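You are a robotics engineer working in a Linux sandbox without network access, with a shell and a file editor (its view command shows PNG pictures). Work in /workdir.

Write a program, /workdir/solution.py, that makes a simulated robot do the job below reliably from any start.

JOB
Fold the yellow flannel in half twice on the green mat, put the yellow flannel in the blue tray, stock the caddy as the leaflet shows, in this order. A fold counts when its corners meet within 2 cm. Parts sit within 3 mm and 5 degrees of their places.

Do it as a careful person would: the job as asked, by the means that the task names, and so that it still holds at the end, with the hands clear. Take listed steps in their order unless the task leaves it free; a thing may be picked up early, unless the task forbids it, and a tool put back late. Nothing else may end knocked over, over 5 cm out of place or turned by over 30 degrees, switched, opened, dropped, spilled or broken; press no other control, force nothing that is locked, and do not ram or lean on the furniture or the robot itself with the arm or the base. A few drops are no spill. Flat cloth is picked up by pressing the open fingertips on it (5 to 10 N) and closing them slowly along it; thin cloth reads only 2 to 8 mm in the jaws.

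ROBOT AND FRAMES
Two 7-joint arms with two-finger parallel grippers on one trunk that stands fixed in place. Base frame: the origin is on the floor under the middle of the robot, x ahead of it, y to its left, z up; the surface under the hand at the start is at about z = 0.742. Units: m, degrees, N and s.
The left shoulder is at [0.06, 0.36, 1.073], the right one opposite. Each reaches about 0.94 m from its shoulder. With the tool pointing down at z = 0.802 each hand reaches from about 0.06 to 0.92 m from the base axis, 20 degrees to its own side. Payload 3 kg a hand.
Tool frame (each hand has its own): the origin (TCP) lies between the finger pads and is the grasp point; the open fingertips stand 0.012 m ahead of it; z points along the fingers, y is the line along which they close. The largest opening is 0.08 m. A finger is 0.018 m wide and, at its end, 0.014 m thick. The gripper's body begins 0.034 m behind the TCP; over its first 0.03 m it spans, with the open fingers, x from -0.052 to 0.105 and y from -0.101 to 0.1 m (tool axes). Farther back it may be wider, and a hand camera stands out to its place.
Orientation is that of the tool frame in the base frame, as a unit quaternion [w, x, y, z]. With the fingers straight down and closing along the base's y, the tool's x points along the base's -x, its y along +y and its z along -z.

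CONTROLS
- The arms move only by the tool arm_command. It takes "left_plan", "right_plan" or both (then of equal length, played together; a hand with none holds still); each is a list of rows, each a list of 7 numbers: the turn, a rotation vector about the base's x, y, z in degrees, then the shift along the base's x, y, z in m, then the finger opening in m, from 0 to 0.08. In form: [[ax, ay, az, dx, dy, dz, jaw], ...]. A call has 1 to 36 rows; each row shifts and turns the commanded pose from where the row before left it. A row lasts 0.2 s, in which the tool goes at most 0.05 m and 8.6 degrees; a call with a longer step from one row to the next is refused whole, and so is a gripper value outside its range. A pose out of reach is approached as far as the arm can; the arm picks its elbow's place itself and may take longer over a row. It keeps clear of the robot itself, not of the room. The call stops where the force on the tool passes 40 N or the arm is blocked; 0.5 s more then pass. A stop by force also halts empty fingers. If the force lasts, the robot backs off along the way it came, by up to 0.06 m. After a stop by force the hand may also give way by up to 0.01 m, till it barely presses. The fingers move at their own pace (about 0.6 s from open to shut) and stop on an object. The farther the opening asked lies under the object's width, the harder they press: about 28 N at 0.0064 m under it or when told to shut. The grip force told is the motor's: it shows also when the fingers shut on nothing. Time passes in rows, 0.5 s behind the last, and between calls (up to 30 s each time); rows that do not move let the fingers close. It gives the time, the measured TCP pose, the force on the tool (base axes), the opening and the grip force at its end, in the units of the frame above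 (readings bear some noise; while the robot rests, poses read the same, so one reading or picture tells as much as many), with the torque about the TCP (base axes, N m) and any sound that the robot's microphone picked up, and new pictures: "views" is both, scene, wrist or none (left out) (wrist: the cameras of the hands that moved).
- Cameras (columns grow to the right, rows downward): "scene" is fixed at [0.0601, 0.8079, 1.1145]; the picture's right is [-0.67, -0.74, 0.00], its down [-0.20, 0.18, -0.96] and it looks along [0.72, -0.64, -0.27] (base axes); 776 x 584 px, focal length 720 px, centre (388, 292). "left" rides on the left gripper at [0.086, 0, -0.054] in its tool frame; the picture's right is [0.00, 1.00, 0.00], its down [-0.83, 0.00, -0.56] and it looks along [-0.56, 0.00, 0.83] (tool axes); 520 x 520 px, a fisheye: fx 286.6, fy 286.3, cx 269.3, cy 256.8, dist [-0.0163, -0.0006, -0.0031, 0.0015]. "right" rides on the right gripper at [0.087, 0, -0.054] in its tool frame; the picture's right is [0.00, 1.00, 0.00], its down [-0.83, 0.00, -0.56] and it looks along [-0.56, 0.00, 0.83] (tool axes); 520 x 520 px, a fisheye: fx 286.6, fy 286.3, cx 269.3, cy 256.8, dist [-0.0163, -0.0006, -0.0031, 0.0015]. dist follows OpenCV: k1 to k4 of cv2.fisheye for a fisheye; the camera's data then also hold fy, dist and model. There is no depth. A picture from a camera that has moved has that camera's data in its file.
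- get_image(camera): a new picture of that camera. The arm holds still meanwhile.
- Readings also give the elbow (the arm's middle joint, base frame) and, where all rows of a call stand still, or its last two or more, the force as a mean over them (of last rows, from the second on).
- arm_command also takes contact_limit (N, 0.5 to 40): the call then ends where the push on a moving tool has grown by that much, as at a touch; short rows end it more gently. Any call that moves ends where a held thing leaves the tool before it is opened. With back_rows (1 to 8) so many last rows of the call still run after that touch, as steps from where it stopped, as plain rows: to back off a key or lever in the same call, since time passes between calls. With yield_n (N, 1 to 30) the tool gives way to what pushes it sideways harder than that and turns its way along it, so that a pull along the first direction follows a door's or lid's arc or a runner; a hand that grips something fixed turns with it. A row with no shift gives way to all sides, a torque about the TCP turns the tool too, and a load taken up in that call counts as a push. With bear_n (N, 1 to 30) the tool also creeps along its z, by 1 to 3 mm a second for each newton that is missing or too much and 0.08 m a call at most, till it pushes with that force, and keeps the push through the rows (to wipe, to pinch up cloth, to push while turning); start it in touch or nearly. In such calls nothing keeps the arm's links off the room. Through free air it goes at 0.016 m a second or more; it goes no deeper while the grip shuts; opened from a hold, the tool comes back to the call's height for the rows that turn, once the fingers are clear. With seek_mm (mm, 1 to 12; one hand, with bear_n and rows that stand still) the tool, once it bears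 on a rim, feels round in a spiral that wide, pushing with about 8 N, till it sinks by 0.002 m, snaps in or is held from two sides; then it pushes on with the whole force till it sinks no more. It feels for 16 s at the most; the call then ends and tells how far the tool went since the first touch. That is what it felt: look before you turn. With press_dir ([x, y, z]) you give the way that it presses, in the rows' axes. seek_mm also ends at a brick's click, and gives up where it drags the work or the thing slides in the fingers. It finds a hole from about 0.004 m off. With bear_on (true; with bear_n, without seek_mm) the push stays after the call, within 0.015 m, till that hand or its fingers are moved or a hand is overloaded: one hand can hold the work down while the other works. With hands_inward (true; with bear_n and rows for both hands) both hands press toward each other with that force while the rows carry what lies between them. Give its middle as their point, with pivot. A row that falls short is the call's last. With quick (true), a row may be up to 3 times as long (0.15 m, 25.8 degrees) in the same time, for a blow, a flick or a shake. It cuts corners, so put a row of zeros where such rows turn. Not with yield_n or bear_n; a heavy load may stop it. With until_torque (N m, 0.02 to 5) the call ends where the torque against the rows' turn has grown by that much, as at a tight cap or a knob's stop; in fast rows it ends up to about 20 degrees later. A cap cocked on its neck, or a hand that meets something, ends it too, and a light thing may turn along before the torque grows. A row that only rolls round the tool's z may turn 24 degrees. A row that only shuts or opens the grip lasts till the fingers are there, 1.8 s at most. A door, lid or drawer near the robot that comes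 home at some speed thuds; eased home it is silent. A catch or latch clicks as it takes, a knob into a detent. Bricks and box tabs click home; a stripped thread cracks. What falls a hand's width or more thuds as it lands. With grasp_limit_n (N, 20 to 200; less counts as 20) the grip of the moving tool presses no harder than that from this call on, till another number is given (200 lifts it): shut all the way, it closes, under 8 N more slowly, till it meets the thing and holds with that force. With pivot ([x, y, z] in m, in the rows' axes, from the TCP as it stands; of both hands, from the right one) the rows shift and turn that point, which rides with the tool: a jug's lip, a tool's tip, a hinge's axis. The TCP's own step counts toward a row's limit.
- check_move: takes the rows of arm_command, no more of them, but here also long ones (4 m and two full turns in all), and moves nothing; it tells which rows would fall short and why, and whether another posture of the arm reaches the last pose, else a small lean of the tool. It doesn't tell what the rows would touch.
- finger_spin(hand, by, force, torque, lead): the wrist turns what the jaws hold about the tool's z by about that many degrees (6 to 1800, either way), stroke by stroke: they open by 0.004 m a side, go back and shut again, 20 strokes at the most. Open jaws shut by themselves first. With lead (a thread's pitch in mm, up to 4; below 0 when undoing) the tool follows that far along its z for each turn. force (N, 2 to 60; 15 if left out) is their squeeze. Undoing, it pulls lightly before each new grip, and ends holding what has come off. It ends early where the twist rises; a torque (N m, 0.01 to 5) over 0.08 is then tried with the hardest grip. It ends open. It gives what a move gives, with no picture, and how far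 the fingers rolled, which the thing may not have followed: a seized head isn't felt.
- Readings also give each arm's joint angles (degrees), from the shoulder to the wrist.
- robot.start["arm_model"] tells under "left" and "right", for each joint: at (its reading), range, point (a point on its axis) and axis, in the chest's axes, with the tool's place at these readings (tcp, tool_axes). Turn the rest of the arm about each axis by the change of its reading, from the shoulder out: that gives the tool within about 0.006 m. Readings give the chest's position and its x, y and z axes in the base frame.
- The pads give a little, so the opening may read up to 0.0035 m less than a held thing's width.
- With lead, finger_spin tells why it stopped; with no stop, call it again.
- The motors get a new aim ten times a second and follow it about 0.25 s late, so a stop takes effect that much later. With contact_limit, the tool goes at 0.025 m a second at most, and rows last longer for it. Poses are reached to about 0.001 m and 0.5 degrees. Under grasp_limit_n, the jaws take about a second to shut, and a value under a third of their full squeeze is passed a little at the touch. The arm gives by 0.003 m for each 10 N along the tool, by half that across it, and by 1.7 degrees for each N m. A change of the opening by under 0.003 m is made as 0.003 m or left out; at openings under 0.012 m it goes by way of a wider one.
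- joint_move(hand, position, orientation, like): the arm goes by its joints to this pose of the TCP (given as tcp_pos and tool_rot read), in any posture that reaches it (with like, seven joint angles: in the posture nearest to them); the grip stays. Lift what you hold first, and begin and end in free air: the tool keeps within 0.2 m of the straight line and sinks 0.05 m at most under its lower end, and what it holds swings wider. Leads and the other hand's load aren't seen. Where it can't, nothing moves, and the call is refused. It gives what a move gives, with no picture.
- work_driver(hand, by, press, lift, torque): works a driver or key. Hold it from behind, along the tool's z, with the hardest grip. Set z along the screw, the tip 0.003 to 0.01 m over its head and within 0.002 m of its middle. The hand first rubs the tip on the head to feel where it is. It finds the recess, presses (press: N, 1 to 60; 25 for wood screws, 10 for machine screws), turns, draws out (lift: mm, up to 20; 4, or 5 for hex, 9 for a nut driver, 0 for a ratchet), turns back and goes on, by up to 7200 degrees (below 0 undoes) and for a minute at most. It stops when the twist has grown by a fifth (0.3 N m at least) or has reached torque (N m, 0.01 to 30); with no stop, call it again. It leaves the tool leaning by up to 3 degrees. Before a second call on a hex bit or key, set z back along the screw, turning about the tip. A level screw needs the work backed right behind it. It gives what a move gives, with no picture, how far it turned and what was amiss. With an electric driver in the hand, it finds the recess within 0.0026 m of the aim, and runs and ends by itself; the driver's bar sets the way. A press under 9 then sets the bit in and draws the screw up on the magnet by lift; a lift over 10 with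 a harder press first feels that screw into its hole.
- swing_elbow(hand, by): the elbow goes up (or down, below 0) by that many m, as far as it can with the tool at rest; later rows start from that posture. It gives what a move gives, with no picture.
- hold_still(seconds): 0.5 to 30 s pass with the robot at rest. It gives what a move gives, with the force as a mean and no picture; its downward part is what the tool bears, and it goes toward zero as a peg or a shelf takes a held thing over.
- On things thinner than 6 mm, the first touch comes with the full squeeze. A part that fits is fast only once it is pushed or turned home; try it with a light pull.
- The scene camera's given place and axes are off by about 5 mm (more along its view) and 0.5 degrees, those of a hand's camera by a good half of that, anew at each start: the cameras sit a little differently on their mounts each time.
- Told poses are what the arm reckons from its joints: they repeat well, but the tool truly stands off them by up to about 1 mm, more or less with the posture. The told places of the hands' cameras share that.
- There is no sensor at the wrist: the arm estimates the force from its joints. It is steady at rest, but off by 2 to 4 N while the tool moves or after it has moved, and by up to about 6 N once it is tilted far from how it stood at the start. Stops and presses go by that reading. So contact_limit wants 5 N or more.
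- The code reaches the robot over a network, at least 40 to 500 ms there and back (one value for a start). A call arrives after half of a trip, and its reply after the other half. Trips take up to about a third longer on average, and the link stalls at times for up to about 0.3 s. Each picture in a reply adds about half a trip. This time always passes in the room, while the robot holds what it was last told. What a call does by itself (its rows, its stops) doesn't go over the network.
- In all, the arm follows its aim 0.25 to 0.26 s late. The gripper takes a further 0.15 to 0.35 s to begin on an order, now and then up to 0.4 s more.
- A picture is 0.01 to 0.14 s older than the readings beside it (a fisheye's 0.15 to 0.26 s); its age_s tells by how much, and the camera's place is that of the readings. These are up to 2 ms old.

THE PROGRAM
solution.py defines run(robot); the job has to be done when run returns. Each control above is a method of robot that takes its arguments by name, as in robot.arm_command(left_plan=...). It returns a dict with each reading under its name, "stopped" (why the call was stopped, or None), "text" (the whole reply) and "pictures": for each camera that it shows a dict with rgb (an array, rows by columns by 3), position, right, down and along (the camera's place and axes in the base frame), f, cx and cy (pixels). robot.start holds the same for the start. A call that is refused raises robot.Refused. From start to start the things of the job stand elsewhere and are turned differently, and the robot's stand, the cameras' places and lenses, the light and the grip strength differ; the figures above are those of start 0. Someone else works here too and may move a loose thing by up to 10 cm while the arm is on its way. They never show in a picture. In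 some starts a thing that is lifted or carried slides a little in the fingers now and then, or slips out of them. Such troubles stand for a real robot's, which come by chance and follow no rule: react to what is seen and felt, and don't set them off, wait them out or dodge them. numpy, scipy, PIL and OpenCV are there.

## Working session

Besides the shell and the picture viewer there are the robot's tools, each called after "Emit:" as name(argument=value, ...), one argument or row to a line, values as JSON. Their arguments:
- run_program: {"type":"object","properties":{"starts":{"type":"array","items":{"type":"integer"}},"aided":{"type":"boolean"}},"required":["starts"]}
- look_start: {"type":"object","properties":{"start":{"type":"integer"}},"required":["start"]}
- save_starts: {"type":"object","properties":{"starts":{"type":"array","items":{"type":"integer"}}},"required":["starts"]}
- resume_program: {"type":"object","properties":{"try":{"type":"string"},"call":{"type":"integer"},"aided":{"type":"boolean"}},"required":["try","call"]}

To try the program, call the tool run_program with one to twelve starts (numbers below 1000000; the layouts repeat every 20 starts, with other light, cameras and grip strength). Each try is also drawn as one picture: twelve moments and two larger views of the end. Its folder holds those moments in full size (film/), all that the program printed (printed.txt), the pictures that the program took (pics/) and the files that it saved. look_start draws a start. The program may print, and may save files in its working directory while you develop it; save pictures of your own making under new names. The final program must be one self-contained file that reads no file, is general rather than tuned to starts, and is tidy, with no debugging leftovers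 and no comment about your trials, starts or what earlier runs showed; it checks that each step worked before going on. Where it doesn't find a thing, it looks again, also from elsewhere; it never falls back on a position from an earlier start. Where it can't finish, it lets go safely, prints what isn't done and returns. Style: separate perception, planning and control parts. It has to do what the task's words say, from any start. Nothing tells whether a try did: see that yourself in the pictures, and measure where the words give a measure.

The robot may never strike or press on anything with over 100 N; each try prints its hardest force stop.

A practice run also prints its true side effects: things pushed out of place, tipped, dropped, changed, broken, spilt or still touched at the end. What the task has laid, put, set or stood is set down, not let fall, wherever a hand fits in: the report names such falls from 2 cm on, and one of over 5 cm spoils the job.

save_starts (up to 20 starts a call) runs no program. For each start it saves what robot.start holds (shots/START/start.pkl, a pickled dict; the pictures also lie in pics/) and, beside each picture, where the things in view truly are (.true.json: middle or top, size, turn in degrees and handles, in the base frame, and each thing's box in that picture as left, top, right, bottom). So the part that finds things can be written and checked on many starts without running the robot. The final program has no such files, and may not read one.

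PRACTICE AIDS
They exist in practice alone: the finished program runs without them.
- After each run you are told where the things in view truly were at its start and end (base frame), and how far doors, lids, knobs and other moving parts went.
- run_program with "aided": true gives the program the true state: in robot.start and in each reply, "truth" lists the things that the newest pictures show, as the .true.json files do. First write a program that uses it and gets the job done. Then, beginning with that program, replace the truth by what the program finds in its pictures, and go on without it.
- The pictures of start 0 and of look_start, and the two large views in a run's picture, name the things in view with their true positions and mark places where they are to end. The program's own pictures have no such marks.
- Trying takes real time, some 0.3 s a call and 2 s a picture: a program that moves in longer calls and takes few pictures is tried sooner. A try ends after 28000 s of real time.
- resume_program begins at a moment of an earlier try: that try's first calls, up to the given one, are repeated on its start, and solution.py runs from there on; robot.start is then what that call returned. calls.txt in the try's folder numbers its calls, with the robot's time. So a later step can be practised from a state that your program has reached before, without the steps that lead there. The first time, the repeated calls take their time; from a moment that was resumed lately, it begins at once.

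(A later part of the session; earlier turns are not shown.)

```bash
cd /workdir; cat src/g_stock.py src/z_run.py harness.py solution.py
```

```text
# ======================================================================================
# Control: the caddy
# ======================================================================================

PARKED = {"left": Pose(np.array([0.48, 0.45, 1.03])), "right": Pose(np.array([0.48, -0.4, 1.03]))}
LOOKOUTS = [(0.6, 0.4, 1.06, 0), (0.68, 0.3, 1.0, 0), (0.72, 0.5, 0.98, -50), (0.62, 0.1, 1.02, 0), (0.74, 0.25, 0.98, -110),
            (0.76, 0.35, 0.96, 60)]     # for the left hand: x, aside of the mat's middle, z and yaw
TRAVEL_Z = BENCH_Z + 0.18
HOVER = 0.029       # a part hangs this far over its seat while it is lined up


class Stocker:
    """Moves the caddy and its parts."""

    def __init__(self, arms, mat):
        self.arms, self.bench = arms, Bench(mat)
        self.origin = None      # the grip with which the thing in hand was picked up
        self.free_from = None   # the y from which on parts may be stood aside
        self.stood_aside = []

    # ---- moving empty hands and looking

    def way_to(self, hand, goal):
        start = self.arms.pose(hand)
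        return [start.raised(max(TRAVEL_Z - start.pos[2], 0)), goal.raised(max(TRAVEL_Z - goal.pos[2], 0)), goal]

    def park(self, *hands):
        for hand in hands:
            if np.linalg.norm(self.arms.pose(hand).pos - PARKED[hand].pos) > 0.02:
                self.arms.move(**{hand: [eased(hand, pose) for pose in self.way_to(hand, PARKED[hand])]})

    def travel(self, hand, goal):
        self.park(*(other for other in HANDS if other != hand))
        self.arms.move(**{hand: self.way_to(hand, goal)})

    def survey(self):
        """Find the caddy and all parts anew, from more and more sides until all show."""
        bench, missing, views = self.bench, [CADDY, *PARTS], []
        self.arms.jaw["left"] = JAW_MAX
        for x, aside, z, yaw in LOOKOUTS + LOOKOUTS[:2]:
            self.travel("left", reaching("left", (x, bench.mat.middle[1] + aside, z), yaw))
            views.append(self.arms.look("left"))
            if len(views) > 1:
                missing = bench.survey(views[-2:], missing, bench.SURE if len(views) < len(LOOKOUTS) else bench.LIKELY)
                if not missing:
                    return
        raise Trouble(f"the {missing[0].name} is nowhere to be seen")

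    # ---- taking and setting down

    def lower(self, hand, depth):
        """Go straight down by depth at most, until something is touched; returns how far the hand went."""
        start, count = self.arms.pose(hand).pos[2], int(np.ceil(depth / 0.004))
        self.arms.play({hand: [[0, 0, 0, 0, 0, -depth / count, self.arms.jaw[hand]]] * count}, contact_limit=7)
        return start - self.arms.pose(hand).pos[2]

    def in_hand(self, grip):
        return self.arms.jaw[grip.hand] == 0 and abs(self.arms.width(grip.hand) - grip.width + 0.001) < 0.0045

    def choose(self, ways):
        """The first of some (cost, pick, place) that the arm can follow."""
        for _, pick, place in ways[:12]:
            if self.arms.possible(**{pick.hand: self.way_to(pick.hand, pick.pose)
                                     + crossing(pick.pose, place.pose, max(pick.pose.pos[2], place.pose.pos[2]) + 0.06)}):
                note("chose", _, pick.hand, pick.pose.yaw, pick.pose.lean, place.pose.yaw, place.pose.lean)
                return pick, place
        return None

    def take(self, grip, open_by=OPEN_BY):
        """Make sure from close by where the thing is, and grip it."""
        arms, hand = self.arms, grip.hand
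        arms.jaw[hand] = grip.width + open_by
        self.travel(hand, grip.pose.raised(0.06))
        view = arms.look(hand)
        grip = grip.taking_to(self.bench.refit(grip.body, view))
        self.bench.check(view)
        gap = np.clip(grip.body.corners[:, 2].max() + 0.018 - grip.pose.pos[2], 0.016, 0.06)
        arms.move(speed=0.1, **{hand: [grip.pose.raised(0.06), grip.pose.raised(gap)]})
        if self.lower(hand, gap) < gap - 0.003:
            raise Trouble(f"the fingers ran into something at the {grip.body.shape.name}")
        arms.grip(**{hand: 0.0})
        if not self.in_hand(grip):
            arms.grip(**{hand: grip.width + open_by})
            raise Trouble(f"the fingers missed the {grip.body.shape.name}")
        pose = arms.pose(hand)
        squeezed = pose.axes[:, 1] * ((pose.pos - grip.pose.pos) @ pose.axes[:, 1])
        self.origin = replace(grip, pose=pose, body=grip.body.moved([0, 0, 0], squeezed))
        return self.origin

    def carry(self, grip, goal):
        """Take the held part to where the hand has the pose goal."""
        hand = grip.hand
        self.arms.move(speed=0.13, **{hand: carrying_path(self.bench, grip.with_hand_at(self.arms.pose(hand)), goal)})
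        if not self.in_hand(grip):
            raise Trouble(f"the {grip.body.shape.name} slipped out of the fingers")
        return grip.with_hand_at(self.arms.pose(hand))

    def release(self, grip):
        """Ease off, open the fingers and draw them up."""
        arms, hand = self.arms, grip.hand
        arms.play({hand: [[0, 0, 0, 0, 0, 0.0005, 0.0], [0] * 6 + [grip.width + RELEASE_BY]]})
        self.origin = None
        arms.move(speed=0.1, **{hand: arms.pose(hand).raised(0.06)})

    def set_down(self, grip, place):
        """Carry the held part to a free place and stand it there."""
        self.carry(grip, place.pose.raised(0.018))
        self.lower(grip.hand, 0.024)
        self.release(grip)
        self.bench.enter(place.body)

    def put_back(self):
        """After a mishap: set down what the hand still holds where it came from."""
        grip = self.origin
        if grip is not None and self.in_hand(grip):
            try:
                return self.set_down(grip, grip) if grip.body.shape is not CADDY else self.release(grip)
            except Trouble:
                if self.in_hand(grip):
                    self.lower(grip.hand, 0.14)
                    self.release(grip)
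        self.origin = None

    def stand_aside(self, body, reserved=()):
        """Stand a part on a roomy spot; says whether there was a way to."""
        way = self.choose(transfers(self.bench, body, list(free_stands(self.bench, body, self.free_from, reserved))))
        note("STAGE aside", body.shape.name, way is not None)
        if way is not None:
            grip = self.take(way[0])
            self.set_down(grip, grip.taking_to(way[1].body))
            self.bench.refit(way[1].body, self.arms.look(grip.hand))
        return way is not None

    # ---- the caddy

    def see_held(self, grip, view):
        """The grip as a view shows it, as the part may have slid in the fingers."""
        others, axes = self.bench.others(grip.body.shape), grip.pose.axes
        held, share = fit(grip.body, [view], leeway((0, 0.7, 0), (0.002, 0.001, 0.002), axes), others)
        for turn in (0, 10, -10) if share < 0.75 else ():
            slid, better = fit(grip.body.moved(turn * axes[:, 1], 0, grip.pose.pos), [view],
                               leeway((0, 6, 0), (0.006, 0.001, 0.006), axes), others, (12, 8, 6, 4, 3, 2))
            held, share = (slid, better) if better > share + 0.08 else (held, share)
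        note("held", grip.body.shape.name, share, (held.middle - grip.body.middle) @ grip.pose.axes, held.tilt)
        if share < 0.45:
            raise Trouble(f"the {grip.body.shape.name} has slid in the fingers")
        return replace(grip, body=held)

    def line_up(self, grip):
        """See the held part and its hole in one picture, and move the hand until the one hangs over the other."""
        arms, bench, hand, part = self.arms, self.bench, grip.hand, grip.body.shape
        for _ in range(4):
            view = arms.look(hand)
            seen = self.see_held(grip.with_hand_at(arms.pose(hand)), view)
            bench.refit(bench.bodies[CADDY], view, seen.body)
            held, seat = seen.body, bench.place_of(part)
            turn = (0 if part.is_round else wrap(seat.yaw - held.yaw, 180)) * UP
            if held.tilt > 3:
                grip, turn = seen, turn + held.tilt * unit(np.cross(held.axes[:, 2], UP))
            shift = seat.pos + HOVER * UP - held.pos
            note("off", shift, turn)
            if np.linalg.norm(shift[:2]) < 0.0006 and np.linalg.norm(turn) < 1:
                break
            arms.move(speed=0.04, **{hand: seen.taking_to(held.moved(turn, shift, held.pos)).pose})
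        return seen.with_hand_at(arms.pose(hand))

    def insert(self, grip, place):
        """Put the held part into its hole."""
        arms, bench, hand, part = self.arms, self.bench, grip.hand, grip.body.shape
        grip = self.carry(grip, place.pose.raised(HOVER))

        def to_go():
            return grip.with_hand_at(arms.pose(hand)).body.pos[2] - bench.place_of(part).pos[2]

        for feel in (False, False, True):
            grip = self.line_up(grip)
            self.lower(hand, to_go() + 0.006)
            if feel and to_go() > 0.005:
                arms.play({hand: [[0] * 7] * 10}, bear_n=9, seek_mm=3, press_dir=DOWN)
                self.lower(hand, max(to_go(), 0) + 0.006)
            note("STAGE sank", part.name, to_go())
            if to_go() < 0.005:
                break
            arms.move(speed=0.04, **{hand: arms.pose(hand).raised(HOVER - to_go())})
        else:
            raise Trouble(f"the {part.name} does not go into its hole")
        self.release(grip)
        view = arms.look(hand)
        bench.refit(bench.bodies[CADDY], view, bench.place_of(part))
        if not bench.note_seated(part, [view]):
            raise Trouble(f"the {part.name} does not sit in its place")

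    def draw_caddy_near(self):
        """Shift the caddy just so far that the hands reach all its places."""
        arms, bench = self.arms, self.bench
        stages, blocking = caddy_shift(bench)
        note("STAGE shift", stages[-1].pos - bench.bodies[CADDY].pos, stages[-1].yaw - bench.bodies[CADDY].yaw, len(blocking))
        for body in blocking:
            if not self.stand_aside(body, stages):
                raise Trouble(f"the {body.shape.name} is in the caddy's way")
        picks = [(grip.cost(bench, WEB_OPEN_BY, bench.bodies.values(), CADDY) + 8 * np.linalg.norm((grip.pose.pos - grip.body.pos)[:2]), grip)
                 for grip in caddy_grips("left", bench.bodies[CADDY])]
        ways = [(cost + max(grip.taking_to(stage).cost(bench, WEB_OPEN_BY, bench.loose()) for stage in stages), grip, grip.taking_to(stages[-1]))
                for cost, grip in picks if cost < np.inf]
        way = self.choose(sorted((way for way in ways if way[0] < np.inf), key=lambda way: way[0]))
        if way is None:
            return self.make_room(bench.bodies[CADDY], stages)
        grip = self.take(way[0], WEB_OPEN_BY)
        arms.move(speed=0.05, left=[grip.pose.raised(0.012), grip.taking_to(stages[-1]).pose.raised(0.012)])
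        self.lower("left", 0.016)
        self.release(grip)
        bench.enter(stages[-1])
        self.survey()

    def make_room(self, around, reserved=()):
        """Stand the loose part aside that is nearest to a body and has not been yet."""
        for body in sorted(self.bench.loose(), key=lambda body: np.linalg.norm(body.middle - around.middle)):
            if self.try_aside(body, reserved):
                return
        self.stood_aside.clear()
        raise Trouble(f"the hands find no room at the {around.shape.name}")

    def try_aside(self, body, reserved=()):
        """Stand a part aside unless it stands aside already; says whether that was done."""
        if body.shape in self.stood_aside and body.tilt < 20:
            return False
        done = self.stand_aside(body, reserved)
        self.stood_aside += [body.shape] * done
        return done

    def stock_next(self):
        """One step toward the stocked caddy."""
        bench = self.bench
        body, caddy = bench.loose()[0], bench.bodies[CADDY]
        if not can_be_stocked(bench, caddy, [loose.shape for loose in bench.loose()], BEARABLE):
            return self.draw_caddy_near()
        for awkward in hard_to_seat(bench):
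            if self.try_aside(awkward):
                return
        seat = bench.place_of(body.shape)
        way = self.choose(transfers(bench, body, twins(seat), CADDY)) if body.tilt < 20 else None
        if way is not None:
            grip = self.take(way[0])
            self.insert(grip, grip.taking_to(way[1].body))
        else:
            self.make_room(body if can_be_seated(bench, body.shape, caddy, bench.others(body.shape), BEARABLE + 0.2) else seat)

    def work(self, step, done):
        """Repeat a step until a fresh survey shows that all is done; after a mishap, survey again."""
        fresh, mishaps = False, 0
        for _ in range(40):
            if not fresh:
                self.survey()
            if done():
                return
            try:
                step()
                fresh = not done()
            except Trouble as trouble:
                note("mishap", trouble)
                self.put_back()
                fresh, mishaps = False, mishaps + 1
                if mishaps > 8:
                    raise
        raise Trouble("the parts do not stay where they are put")

    def near_mat(self):
        """The parts that the left hand could brush while it works on the flannel; the taller, the farther out."""
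        return [body for body in self.bench.loose()
                if body.middle[1] - self.bench.mat.middle[1] < 0.17 + 1.3 * np.ptp(body.corners[:, 2])]

    def clear_next(self):
        body = self.near_mat()[0]
        if not self.stand_aside(body):
            self.make_room(body)

    def clear_mat(self):
        self.free_from, self.stood_aside = self.bench.mat.middle[1] + 0.32, []
        self.work(self.clear_next, lambda: not self.near_mat())

    def stock(self):
        self.free_from, self.stood_aside = self.bench.mat.middle[1] + FREE_FROM, []
        self.work(self.stock_next, lambda: not self.bench.loose())


FREE_FROM = 0.2


def locate_mat(arms):
    """Find the mat and, by looking at it from several sides, how the hands' cameras sit."""
    arms.move(left=Pose(np.array([0.48, 0.36, 1.03])), right=Pose(np.array([0.62, -0.08, 1.06])))
    views = {"right": [arms.look("right")], "left": []}
    mat = find_mat(views["right"][0])
    x, y = mat.middle
    for hand, place, yaw in (("right", (x - 0.05, y - 0.06, 0.92), 80), ("right", (x - 0.14, y - 0.12, 0.86), 0),
                             ("left", (0.62, y + 0.08, 1.05), 0), ("left", (x - 0.05, y + 0.10, 0.92), -90),
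                             ("left", (x - 0.14, y + 0.12, 0.88), 0)):
        aside = {"right": Pose(np.array([0.55, y - 0.32, 0.98]))} if hand == "left" else {}
        arms.move(**{hand: reaching(hand, place, yaw)}, **aside)
        views[hand].append(arms.look(hand))
    arms.mounts, mat = calibrate(views, mat)
    return mat, find_tray(views["right"][0])


def run(robot):
    arms = Arms(robot)
    mat, tray = locate_mat(arms)
    note("mat", mat.middle, mat.yaw, tray.middle, tray.size)
    Folder(arms, mat).fold_and_stow()
"""Development wrapper: logs every call and keeps the flannel's views."""
import glob, time, builtins, traceback, numpy as np, cv2, types, sys, pickle, json
from PIL import Image
def log(*a):
    with open('log.txt','a') as f: builtins.print(*[np.round(x,4).tolist() if isinstance(x,(np.ndarray,float)) else x for x in a],file=f)
def build():
    return ''.join(open(f).read() for f in sorted(glob.glob('/workdir/src/*.py')))
def load():
    m=types.ModuleType('sol'); sys.modules['sol']=m; m.note=log
    src=build(); open('sol_used.py','w').write(src) if 'runs' in __import__('os').getcwd() else None
    import linecache; linecache.cache['sol.py']=(len(src),None,src.splitlines(True),'sol.py')
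    exec(compile(src,'sol.py','exec'),m.__dict__); return m
def thing(o,name):
    for t in o.get('truth') or []:
        if t['name']==name: return t
class Proxy:
    def __init__(s,r): s._r=r; s.start=r.start; s.Refused=r.Refused; s.n=0; s.last=r.start; s.read=r.start; s.pic=None
    def __getattr__(s,name):
        def f(**kw):
            t=time.time(); s.n+=1
            fr=[x.name for x in traceback.extract_stack() if x.filename=='sol.py' and x.name not in('play','run','<lambda>')]
            try: o=getattr(s._r,name)(**kw)
            except Exception as e: log(f'[{s.n}] {name} REFUSED',e,kw); raise
            s.last=o
            if 'left_tcp_pos' in o: s.read=o
            ex={k:v for k,v in kw.items() if not k.endswith('_plan')}
            for c,p in o.get('pictures',{}).items():
                Image.fromarray(p['rgb']).save(f'c{s.n:03d}_{c}.png')
                json.dump({**{k:(v.tolist() if hasattr(v,'tolist') else v) for k,v in p.items() if k!='rgb'},'truth':o.get('truth'),'pose':{k:v for k,v in getattr(s,'read',{}).items() if k.startswith(c+'_')}},open(f'c{s.n:03d}_{c}.json','w'))
            fl=thing(o,'yellow flannel') if name=='get_image' else None
            log(f"[{s.n}] {'>'.join(fr[-3:])} t={o.get('clock','')} r={time.time()-t:.0f}",ex or '',('STOP '+o['stopped'][:90]) if o.get('stopped') else '',
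                *[f"{h[0]}:{o[h+'_tcp_pos']} F{o[h+'_ft_force']} T{o[h+'_torque']} w{o[h+'_gripper_width']} g{o[h+'_gripper_force']}" for h in('left','right') if h+'_plan' in kw and h+'_tcp_pos' in o],
                *( [fl['own_corners'],fl['lies_open']] if fl else []),*[v for k,v in o.items() if 'sound' in k or 'heard' in k])
            return o
        return f
def draw(m,f,truth,label):
    i=np.clip(f.plan.image,0,255).astype(np.uint8).copy(); P=lambda p: tuple(int(round(v)) for v in ((np.array(p[:2])-f.plan.low)/f.plan.step)[::-1])
    for p in f.outline[::3]: cv2.circle(i,P(p),0,(0,0,255),-1)
    for c in f.corners(): cv2.circle(i,P(c.tip),5,(255,255,255) if c.square else (0,0,0),1)
    i=i[::-1,::-1].copy(); H,W=i.shape[:2]
    if truth:
        for k,c in enumerate(truth['own_corners']):
            q=P(c); q=(W-1-q[0],H-1-q[1]); cv2.circle(i,q,3,(255,0,255),-1); cv2.putText(i,f'{k}z{int((c[2]-0.742)*1000)}',q,0,0.6,(255,255,255),1)
    return i[90:-70,90:-130]
def setup(robot):
    m=load(); p=Proxy(robot); init=m.Flannel.__init__
    def wrapped(self,*a,**k):
        init(self,*a,**k); Image.fromarray(draw(m,self,thing(p.last,'yellow flannel'),'')).save(f'top{p.n:03d}.png')
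    m.Flannel.__init__=wrapped
    return m,p
def run(robot,f=None):
    m,p=setup(robot)
    try: (f or (lambda m,p:m.run(p)))(m,p)
    except Exception as e:
        log(traceback.format_exc()); print('EXC',repr(e)[:200],'at call',p.n)
def variant(n):
    import os
    for k in range(n):
        try: os.mkdir(f'/workdir/v/lock{k}'); log('variant',k,time.strftime('%X')); return k
        except FileExistsError: pass
    return 0

def resumed(m,p,run):
    """Arms and Folder as they were in an earlier try, with its calibration."""
    import os
    from cam import loadpic
    A=m.Arms(p); cache=f'/workdir/runs/{run}/cal.pkl'
    if not os.path.exists(cache):
        views={h:[m.View(loadpic(f)) for f in sorted(glob.glob(f'/workdir/runs/{run}/c0*_{h}.png'))[:3]] for h in m.HANDS}
        mounts,mat=m.calibrate(views,m.find_mat(views['right'][0])); pickle.dump((mounts,mat.middle,mat.yaw),open(cache,'wb'))
    A.mounts,c,yaw=pickle.load(open(cache,'rb'))
    return A,m.Folder(A,m.Rectangle(c,m.MAT_SIZE,yaw))
import sys; sys.path.insert(0,'/workdir')
import harness, numpy as np
from harness import log
def f(m,p):
    A=m.Arms(p); mat,_=m.locate_mat(A); S=m.Stocker(A,mat); S.clear_mat(); S.stock(); S.park('left','right'); print('done',p.n)
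def run(robot): harness.run(robot,f)
```

```bash
cd /workdir; cat src/e_cloth.py
```

```text
# ======================================================================================
# Planning: grips on the flannel
# ======================================================================================

PINCH_JAW, PINCH_FORCE = 0.039, 9.0
CLOTH_WIDTH = 0.0008        # shut jaws that read more than this hold cloth
EDGE_INSET, SIDE_INSET = 0.011, 0.02    # where the outer fingertip stands from a corner's two edges
INWARD_YAW = {"left": -90.0, "right": 90.0}     # fingers closing along x, cameras on the outside


def pinch_pose(hand, spot, yaw, layers=1, least_tilt=0):
    """The pose with both fingertips on the cloth at spot, tipped about their line if reach asks for it, or None."""
    way = heading(yaw) * (1 if least_tilt or abs(wrap(yaw - bearing(hand, spot))) < 90 else -1)
    for tilt in range(least_tilt, 29, 2):
        sin, cos = np.sin(np.radians(tilt)), np.cos(np.radians(tilt))
        ahead = TIP_AHEAD * sin - (FINGER_HALF_WIDTH - 0.003) * cos * min(tilt / 6, 1)
        height = TIP_AHEAD * cos + (FINGER_HALF_WIDTH - 0.003) * sin
        pose = Pose(at(spot - ahead * way, MAT_Z + 0.002 * layers + height), yaw, tilt * way)
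        if stretch(hand, pose) < EASY_STRETCH + 0.004:
            break
    return pose if stretch(hand, pose) < FULL_STRETCH else None


def required(pose):
    if pose is None:
        raise Trouble("the flannel is out of reach")
    return pose


def yaws_about(yaw, spread=45):
    return [yaw + turn for turn in sorted(range(-spread, spread + 1, 15), key=abs)]


def nearest_pinch(hand, flannel, target, yaws, jaw, least_tilt=0):
    """The pinch nearest to target that has both fingertips on the cloth, or None; earlier yaws are preferred."""
    offsets = 0.002 * np.moveaxis(np.mgrid[-35:36, -35:36], 0, -1).reshape(-1, 2)
    spots, best = target + offsets, (np.inf, None)
    for rank, yaw in enumerate(yaws):
        span = (jaw / 2 + 0.004) * left_of(heading(yaw))
        room = np.min([flannel.inside_by(spots + share * span) for share in (-1, 0, 1)], axis=0)
        cost = np.linalg.norm(offsets, axis=1) + 10 * np.maximum(0.008 - room, 0) + 0.001 * rank
        pose = pinch_pose(hand, spots[np.argmin(cost)], yaw, 1, least_tilt)
        if pose is not None and cost.min() < best[0]:
            best = cost.min(), pose
    return best[1]


def edge_pinch(hand, flannel, direction, jaw):
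    """The pinch that raises a ridge along an edge of the clean corner that stands out this way, or None."""
    corner = flannel.outer_corner(direction)
    if corner is None:
        return None
    along, inward = (corner.ahead, corner.back) if hand == "left" else (corner.back, corner.ahead)
    turn = wrap(angle_of(along) - INWARD_YAW[hand])
    spot = corner.tip + SIDE_INSET * along + (EDGE_INSET + jaw / 2) * inward
    return pinch_pose(hand, spot, INWARD_YAW[hand] + turn) if abs(turn) < 70 else None


def trailing_corner_pinches(flannel, jaw):
    """Right-hand pinches at the corner nearest to the robot; the later ones lean away from the left arm."""
    tip = flannel.farthest(unit([-1, -0.1]))
    return [edge_pinch("right", flannel, [-1, -0.1], jaw), nearest_pinch("right", flannel, tip, yaws_about(45, 30), jaw),
            nearest_pinch("right", flannel, tip, [60, 75], jaw, 14), nearest_pinch("right", flannel, tip, [75, 90], jaw, 24)]


def crease_pinches(flannel, sheet):
    """Pinches at both ends of the open sheet's middle line."""
    pinches = {}
    for hand, way in (("left", 1), ("right", -1)):
        outward = way * heading(sheet.yaw + 90)
        spot = sheet.middle + (flannel.reach(sheet.middle, outward) - 0.013) * outward
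        pinches[hand] = required(pinch_pose(hand, spot, INWARD_YAW[hand] + sheet.yaw))
    return pinches


def abreast(centre, line, span, yaws, leans):
    """Poses for both hands, span apart along a level line from left to right, leaning alike as far as reach asks."""
    places = {hand: centre + at(way * span / 2 * line, 0) for hand, way in (("left", -1), ("right", 1))}
    tight = max(HANDS, key=lambda hand: stretch(hand, Pose(places[hand], yaws[hand], leans[hand])))
    away = heading(bearing(tight, places[tight]))
    for tilt in range(0, 41, 2):
        poses = {hand: Pose(places[hand], yaws[hand], leans[hand] + tilt * away) for hand in HANDS}
        if all(stretch(hand, pose) < EASY_STRETCH + 0.004 for hand, pose in poses.items()):
            break
    return poses


def quarter_turn(start, goal, span, leans):
    """Paths that lift hands standing one behind the other, leaning apart, and bring them side by side."""
    steps = []
    for share, height, turn in ((0, 0.06, 8), (0.15, 0.125, 30), (0.5, 0.19, 62), (1, 0.19, 90)):
        line = heading(-turn)
        own = {hand: lean * min(1, (90 - turn) / 60) * line for hand, lean in zip(HANDS, leans)}
        steps.append(abreast(at(start + share * (goal - start), MAT_Z + height), line, span,
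                             dict(left=-turn, right=180 - turn), own))
    return {hand: [step[hand] for step in steps] for hand in HANDS}


def way_into_tray(tray, corner):
    """The right hand's path from the folded flannel's closed corner: a run-up, so that this corner leads
    and no edge meets the rim flat on, then over the rim and round into the tray's far corner."""
    stations = [(-0.025, 0.17, 0.025, -90), (-0.02, 0.135, 0.052, -90), (-0.01, 0.05, 0.052, -90), (0.0, -0.01, 0.05, -85),
                (0.032, -0.06, 0.045, -65), (0.059, -0.075, 0.035, -50), (0.054, -0.07, 0.022, -50)]
    start = tray.local(corner)[1]
    if start > 0.24:
        stations.insert(0, (-0.025, start - 0.06, 0.02, -75))
    stations = [station for station in stations[:-2] if station[1] < start - 0.02] + stations[-2:]
    return [reaching("right", at(tray.place(along, across), MAT_Z + height), tray.yaw + yaw)
            for along, across, height, yaw in stations]


# ======================================================================================
# Control: the flannel
# ======================================================================================

class Folder:
    """Opens the flannel out, folds it and lays it in the tray.

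    Cloth that is let down on the mat tucks its corners under. So whatever is laid first hangs
    before the bench and is then drawn over the bench's edge. Places are given as ahead of
    the mat's near edge, aside of the lane along which the flannel is laid, and height.
    """

    def __init__(self, arms, mat):
        self.arms, self.mat = arms, mat
        self.near = mat.middle[0] - mat.size[0] / 2
        shoulder_x, shoulder_y, _ = SHOULDER["left"]
        self.lane = max(mat.middle[1] - 0.035, shoulder_y - 0.135 - np.sqrt(0.85 ** 2 - (self.near + 0.235 - shoulder_x) ** 2))
        self.far = min(0.265, shoulder_x - self.near + np.sqrt(0.85 ** 2 - (shoulder_y - 0.135 - self.lane) ** 2))
        self.misses = 0

    def spot(self, ahead, aside, height):
        return np.array([self.near + ahead, self.lane + aside, MAT_Z + height])

    def hover(self, hand, ahead, aside, height, yaw=0.0):
        return reaching(hand, self.spot(ahead, aside, height), yaw)

    def see(self, hand):
        return Flannel(self.arms.look(hand), self.mat.middle)

    def withdraw(self, hand):
        """The path that takes a hand up from the bench and out to its side."""
        pose = self.arms.pose(hand)
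        return [pose.raised(max(MAT_Z + 0.14 - pose.pos[2], 0)), self.hover(hand, -0.03, 0.36 if hand == "left" else -0.36, 0.26)]

    def survey(self, ahead=0.11, aside=0.0, height=0.26):
        """Take both empty hands away and look at the flannel from above, or from farther round if it does not show."""
        arms = self.arms
        arms.jaw.update(dict.fromkeys(HANDS, JAW_MAX))
        arms.move(left=self.withdraw("left"), right=[self.withdraw("right")[0], self.hover("right", ahead, aside, height)])
        for other in (-0.25, 0.1):
            try:
                return self.see("right")
            except Trouble:
                arms.move(right=self.hover("right", 0.08, other, 0.34))
        return self.see("right")

    # ---- pinching

    def holds(self, hand):
        return self.arms.jaw[hand] == 0 and self.arms.width(hand) > CLOTH_WIDTH

    @property
    def jaw(self):
        """The opening for pinches that need not be exact; it changes after each miss."""
        return PINCH_JAW + 0.006 * (self.misses % 3)

    def touch_down(self, poses, jaw, force, thick=0.003):
        """Set the open fingertips on the cloth."""
        self.arms.jaw.update(dict.fromkeys(poses, jaw))
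        self.arms.move(**{hand: [pose.raised(0.07), pose.raised(thick + 0.01), pose.raised(thick)] for hand, pose in poses.items()})
        self.arms.press(poses, force, 6)

    def level(self, poses, jaw):
        """Roll the pressing hands until both fingertips bear a share of the load."""
        for _ in range(3):
            turns = {}
            for hand, pose in poses.items():
                axis = at(heading(pose.yaw), 0)
                share = self.arms.torque(hand) @ axis / (PINCH_FORCE * (jaw / 2 + 0.007))
                turns[hand] = 1.2 * np.sign(share) * axis * (abs(share) > 0.7)
            if not any(turn.any() for turn in turns.values()):
                return
            self.arms.play({hand: [[*turn / 2, 0, 0, 0, jaw]] * 2 + [[0] * 6 + [jaw]] * 3 for hand, turn in turns.items()},
                           bear_n=PINCH_FORCE, press_dir=DOWN)

    def closing_rows(self, hand, yaw):
        """Rows that shut the fingers slowly; the hand stirs a little, as a row at rest would wait for them."""
        gap = max(self.arms.width(hand), 0.0)
        return [[0, 0, 0, *((-1) ** k * 0.0012 * heading(yaw)), 0, width]
                for k, width in enumerate([*np.linspace(gap, min(gap, 0.011), 7)[1:], 0, 0])]

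    def pinch(self, poses, jaw=PINCH_JAW, thick=0.003):
        """Press the open fingertips on the cloth, close them slowly and ease off; says whether all hands hold it."""
        arms = self.arms
        self.touch_down(poses, jaw, PINCH_FORCE, thick)
        self.level(poses, jaw)
        for _ in range(3):
            rows = {hand: self.closing_rows(hand, pose.yaw) for hand, pose in poses.items()}
            if not arms.play(rows, bear_n=PINCH_FORCE, press_dir=DOWN):
                break
            arms.jaw.update({hand: max(arms.width(hand), 0.0) for hand in poses})
            arms.press(poses, PINCH_FORCE, 4)
        arms.play({hand: [[0, 0, 0, 0, 0, 0.001, 0]] * 4 + [[0, 0, 0, 0, 0, 0.003, 0]] * 3 for hand in poses})
        held = all(self.holds(hand) for hand in poses)
        self.misses += not held
        note("pinch", held) if not held else None
        return held

    def let_go(self, *hands):
        self.arms.grip(**dict.fromkeys(hands, 0.05))
        self.arms.move(speed=0.15, **{hand: self.arms.pose(hand).raised(0.06) for hand in hands})

    def take(self, hand, lookout, choose, thick=0.003):
        """Look from lookout and make the first possible one of the pinches that choose(flannel) plans."""
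        for _ in range(4):
            self.arms.jaw[hand] = JAW_MAX
            self.arms.move(**{hand: lookout})
            choices = ({hand: [pose.raised(0.07), pose]} for pose in choose(self.see(hand)) if pose is not None)
            if self.pinch({hand: self.arms.first_possible(choices)[hand][-1]}, self.jaw, thick):
                return
            self.let_go(hand)
        raise Trouble(f"the {hand} hand gets no hold of the flannel")

    # ---- carrying

    def span(self):
        return float(np.linalg.norm(self.arms.pose("left").pos - self.arms.pose("right").pos))

    def carry(self, stations, span, yaws=INWARD_YAW, speed=0.15):
        """Move both hands, span apart, through (ahead, aside, height) stations."""
        self.arms.move(speed=speed, **{hand: [self.hover(hand, ahead, aside + way * span / 2, height, yaws[hand])
                                              for ahead, aside, height in stations]
                                       for hand, way in (("left", 1), ("right", -1))})
        if not all(self.holds(hand) for hand in HANDS):
            raise Trouble("the flannel slipped out of a hand")

    def hang_and_lay(self, span, first=0.0, last=0.0, yaws=INWARD_YAW):
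        """Let the flannel hang from both hands and draw it out flat on the mat, from one aside to another."""
        self.carry([(0.05, first, 0.2), (-0.05, first, 0.3)], span, yaws, 0.2)
        self.carry([(-0.05, first, 0.21), (0.1, (first + last) / 2, 0.19),
                    (self.far - 0.015, last, 0.115 + (0.265 - self.far) / 2), (self.far, last, 0.055)], span, yaws)

    def put_down(self):
        """Let go of whatever the hands still hold, low over the mat."""
        arms = self.arms
        holding = [hand for hand in HANDS if self.holds(hand)]
        for hand in HANDS:
            if hand not in holding:
                arms.grip(**{hand: 0.05})
                arms.head_for(**{hand: self.withdraw(hand)})
        if not holding:
            return
        middle = np.mean([arms.pose(hand).pos for hand in holding], axis=0)
        if middle[2] > MAT_Z + 0.075 or middle[0] < self.near:
            shift = (self.spot(0.22, 0.0, 0.0) - middle)[:2]
            arms.head_for(speed=0.15, **{hand: [
                reaching(hand, at(arms.pose(hand).pos[:2] + share * shift, MAT_Z + height), arms.pose(hand).yaw)
                for share, height in ((0.3, 0.26), (0.7, 0.2), (1, 0.06))] for hand in holding})
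        arms.grip(**dict.fromkeys(holding, 0.05))

    # ---- opening out

    def lay_from_heap(self, flannel):
        """Find two neighbouring corners of a heap, as the lowest points of the hanging cloth, and lay it out by them."""
        arms = self.arms
        on_mat = self.mat.outside_by(flannel.middle) < 0
        self.take("right", reaching("right", at(flannel.middle - (0.06, 0), MAT_Z + 0.24)), thick=0.01, choose=lambda seen: [
            nearest_pinch("right", seen, seen.farthest(unit([-0.3, -1])) if on_mat else seen.middle, yaws_about(15), self.jaw),
            nearest_pinch("right", seen, seen.farthest(unit([-1, 0])), yaws_about(0), self.jaw)])
        yaw = bearing("right", self.spot(0.13, 0, 0))
        shift = max(0.0, -0.075 - self.lane)
        arms.move(right=[eased("right", arms.pose("right").raised(0.1 if on_mat else 0.25)),
                         self.hover("right", 0.13, min(0.11 + shift, 0.17), 0.47, yaw)])
        arms.move(speed=0.17, right=[self.hover("right", 0.13, aside + shift, height, yaw)
                                     for aside, height in ((-0.07, 0.29), (-0.25, 0.13), (-0.30, 0.12))])
        self.take("left", self.hover("left", 0.17, 0.05 + shift, 0.22), thick=0.005, choose=lambda seen: [
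            nearest_pinch("left", seen, seen.farthest([0, 1]), yaws_about(-30, 30), self.jaw)])
        span = self.span()
        note("diagonal", span)
        self.hang_and_lay(span, 0.08 - span / 2, 0.14 - span / 2, dict(left=-85.0, right=0.0))
        self.let_go("right")
        self.take("right", self.hover("right", 0.07, -0.07, 0.22), lambda seen: trailing_corner_pinches(seen, self.jaw))
        note("side", self.span())
        self.hang_and_lay(np.clip(self.span() - 0.015, 0.2, 0.26))
        self.let_go(*HANDS)

    def lay_again(self, flannel):
        """Take the two near corners of a roughly open flannel and lay it out anew by them."""
        poses, clean = {}, True
        for hand, way in (("left", 0.8), ("right", -0.8)):
            poses[hand] = edge_pinch(hand, flannel, [-1, way], self.jaw)
            if poses[hand] is None:
                tip, clean = flannel.farthest(unit([-1, way])), False
                poses[hand] = required(nearest_pinch(hand, flannel, tip, yaws_about(INWARD_YAW[hand], 30), self.jaw))
        if poses["left"].pos[1] - poses["right"].pos[1] < 0.14:
            return self.lay_from_heap(flannel)
        if not self.pinch(poses, self.jaw):
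            raise Trouble("a pinch came up empty")
        note("pair", clean, self.span())
        self.hang_and_lay(FLANNEL_SIDE - 2 * SIDE_INSET - 0.01 if clean else min(self.span() + 0.02, 0.25))
        self.let_go(*HANDS)

    def open_out(self):
        """Lay the flannel out until it lies open; returns it with its square."""
        in_a_row = 0
        for _ in range(PASSES):
            flannel = self.survey()
            sheet = flannel.spread_sheet()
            note("open", flannel.area / FLANNEL_SIDE ** 2)
            if sheet is not None:
                return flannel, sheet
            in_a_row = in_a_row + 1 if flannel.area > 0.54 * FLANNEL_SIDE ** 2 and in_a_row < 4 else 0
            try:
                self.lay_again(flannel) if in_a_row else self.lay_from_heap(flannel)
            except Trouble as trouble:
                note("trouble", trouble)
                self.put_down()
        raise Trouble("the flannel does not come open")

    # ---- folding

    def lay_folded(self, span, aside, last_height):
        """Draw the halves that hang before the bench on to the mat; the opened fingers stroke the crease flat."""
        arms = self.arms
        self.carry([(-0.04, aside, 0.115), (0.07, aside, 0.09), (0.155, aside, last_height + 0.008), (0.17, aside, last_height)],
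                   span, speed=0.12)
        arms.grip(**dict.fromkeys(HANDS, 0.02))
        arms.move(speed=0.1, **{hand: [eased(hand, arms.pose(hand).shifted(step)) for step in ([0.035, 0, 0], [0.04, 0, 0.05])]
                                for hand in HANDS})

    def fold_first(self, flannel, sheet):
        """Lift the sheet by its middle line, so that both halves hang together, and lay them down."""
        if not self.pinch(crease_pinches(flannel, sheet)):
            raise Trouble("a pinch came up empty")
        span = self.span() - 0.002
        self.carry([(0.14, 0, 0.1), (0.05, 0, 0.19), (-0.04, 0, 0.19)], span)
        self.lay_folded(span, 0.0, 0.02)
        note("STAGE first")
        flannel = self.survey(0.1, 0, 0.2)
        if not flannel.is_folded(1):
            raise Trouble("the first fold's corners do not meet")
        return flannel

    def take_open_edge(self, edge, yaw):
        """Pinch both layers at a place on the strip's open edge with the left hand.

        A pinch takes only the layer that the fingertips touch. So the upper one is pushed back a little,
        and the fingers lean so that just their rims bear on the lower one, which lifts the other in.
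        """
        arms, inward = self.arms, heading(yaw)
        for start, push in ((0.012, 0.014), (0.018, 0.009), (0.02, 0.009)):
            self.touch_down({"left": required(pinch_pose("left", edge + start * inward, yaw, 2))}, PINCH_JAW, 5)
            arms.play({"left": [[0, 0, 0, *(push / 4 * inward), 0, PINCH_JAW]] * 4}, bear_n=5, press_dir=DOWN)
            arms.move(speed=0.1, left=arms.pose("left").raised(0.04))
            edge = edge - self.see("left").reach(edge, -inward, 0.025) * inward
            if self.pinch({"left": required(pinch_pose("left", edge + 0.0035 * inward, yaw, 1, 24))}):
                arms.move(speed=0.1, left=arms.pose("left").raised(0.005))
                if mat_shows(arms.look("left"), edge + 0.005 * inward):
                    return
            self.let_go("left")
        raise Trouble("the left hand gets no hold of the strip's lower layer")

    def fold_second(self, flannel):
        """Lift the strip by its middle line, turn it side-on and lay its halves down together."""
        arms, strip = self.arms, flannel.box()
        ahead = heading(strip.yaw)
        edge = strip.middle - flannel.reach(strip.middle, -ahead) * ahead
        crease = strip.middle + (flannel.reach(strip.middle, ahead) - 0.009) * ahead
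        arms.move(right=Pose(at(crease - [0.06, 0.24], MAT_Z + 0.17), 180), left=Pose(at(edge + [0, 0.2], MAT_Z + 0.17)))
        self.take_open_edge(edge, strip.yaw)
        for inset in (0, 0.003, -0.002):
            if self.pinch({"right": required(pinch_pose("right", crease - inset * ahead, strip.yaw + 180, 2))}, thick=0.004):
                break
            self.let_go("right")
        else:
            raise Trouble("the right hand gets no hold of the strip's crease")
        span, aside = self.span() + 0.002, self.mat.middle[1] + 0.025 - self.lane
        start, goal = (arms.pose("left").pos + arms.pose("right").pos)[:2] / 2, self.spot(-0.04, aside, 0)[:2]
        arms.move(speed=0.14, **arms.first_possible(quarter_turn(start, goal, span, leans) for leans in (
            (25, -6), (28, 0), (22, -12), (30, -10), (18, -16))))
        self.lay_folded(span, aside, 0.029)
        note("STAGE second")
        flannel = self.survey(0.08, aside, 0.16)
        if not flannel.is_folded(2):
            raise Trouble("the second fold's corners do not meet")
        return flannel

    # ---- into the tray

    def squeeze_corner(self, tip, outward):
        """Take the folded flannel's closed corner, where all layers join, between the right hand's fingers."""
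        arms = self.arms
        pose = required(pinch_pose("right", tip - 0.017 * outward, angle_of(outward), 0))
        self.touch_down({"right": pose}, 0.064, 5)
        arms.play({"right": [[0, 0, 0, 0, 0, 0.0005, 0.064]] * 2})
        for _ in range(3):
            if not arms.play({"right": self.closing_rows("right", pose.yaw) + [[0] * 7]}):
                break
        arms.move(speed=0.05, right=arms.pose("right").raised(0.008))

    def see_tray(self):
        for ahead, aside, height in ((-0.02, -0.31, 0.2), (-0.08, -0.3, 0.33), (-0.1, -0.4, 0.33)):
            self.arms.move(right=[self.withdraw("right")[0], reaching("right", at(self.mat.place(ahead, aside), MAT_Z + height))])
            view = self.arms.look("right")
            tray = find_tray(view)
            if tray is not None:
                return tray, Flannel(view, self.mat.middle)
        raise Trouble("the tray is not in view")

    def lay_in_tray(self):
        """Draw the folded flannel into the tray, closed corner first."""
        arms, leading = self.arms, -45.0
        tray, flannel = self.see_tray()
        for _ in range(3):
            arms.move(right=reaching("right", at(flannel.middle - (0.03, 0), MAT_Z + 0.16)))
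            flannel = self.see("right")
            square = flannel.box()
            leading += wrap(square.yaw + 45 - leading, 90)
            tip = flannel.farthest(heading(leading))
            self.squeeze_corner(tip, heading(leading))
            if self.holds("right"):
                arms.head_for(speed=0.1, right=way_into_tray(tray, tip))
                leading = -65.0
            arms.grip(right=0.03)
            arms.jaw["right"] = 0.05
            note("STAGE tray")
            tray, flannel = self.see_tray()
            if not flannel.is_folded(2, slack=0.008):
                break
            if flannel.lies_in(tray):
                return
        raise Trouble("the flannel does not lie folded in the tray")

    def fold_and_stow(self):
        """The flannel's whole job; whatever goes wrong, it starts again from laying the flannel out."""
        for left_over in reversed(range(ROUNDS)):
            try:
                self.fold_second(self.fold_first(*self.open_out()))
                return self.lay_in_tray()
            except Trouble as trouble:
                note("redo", trouble)
                self.put_down()
                if not left_over:
                    raise


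PASSES, ROUNDS = 6, 1
```

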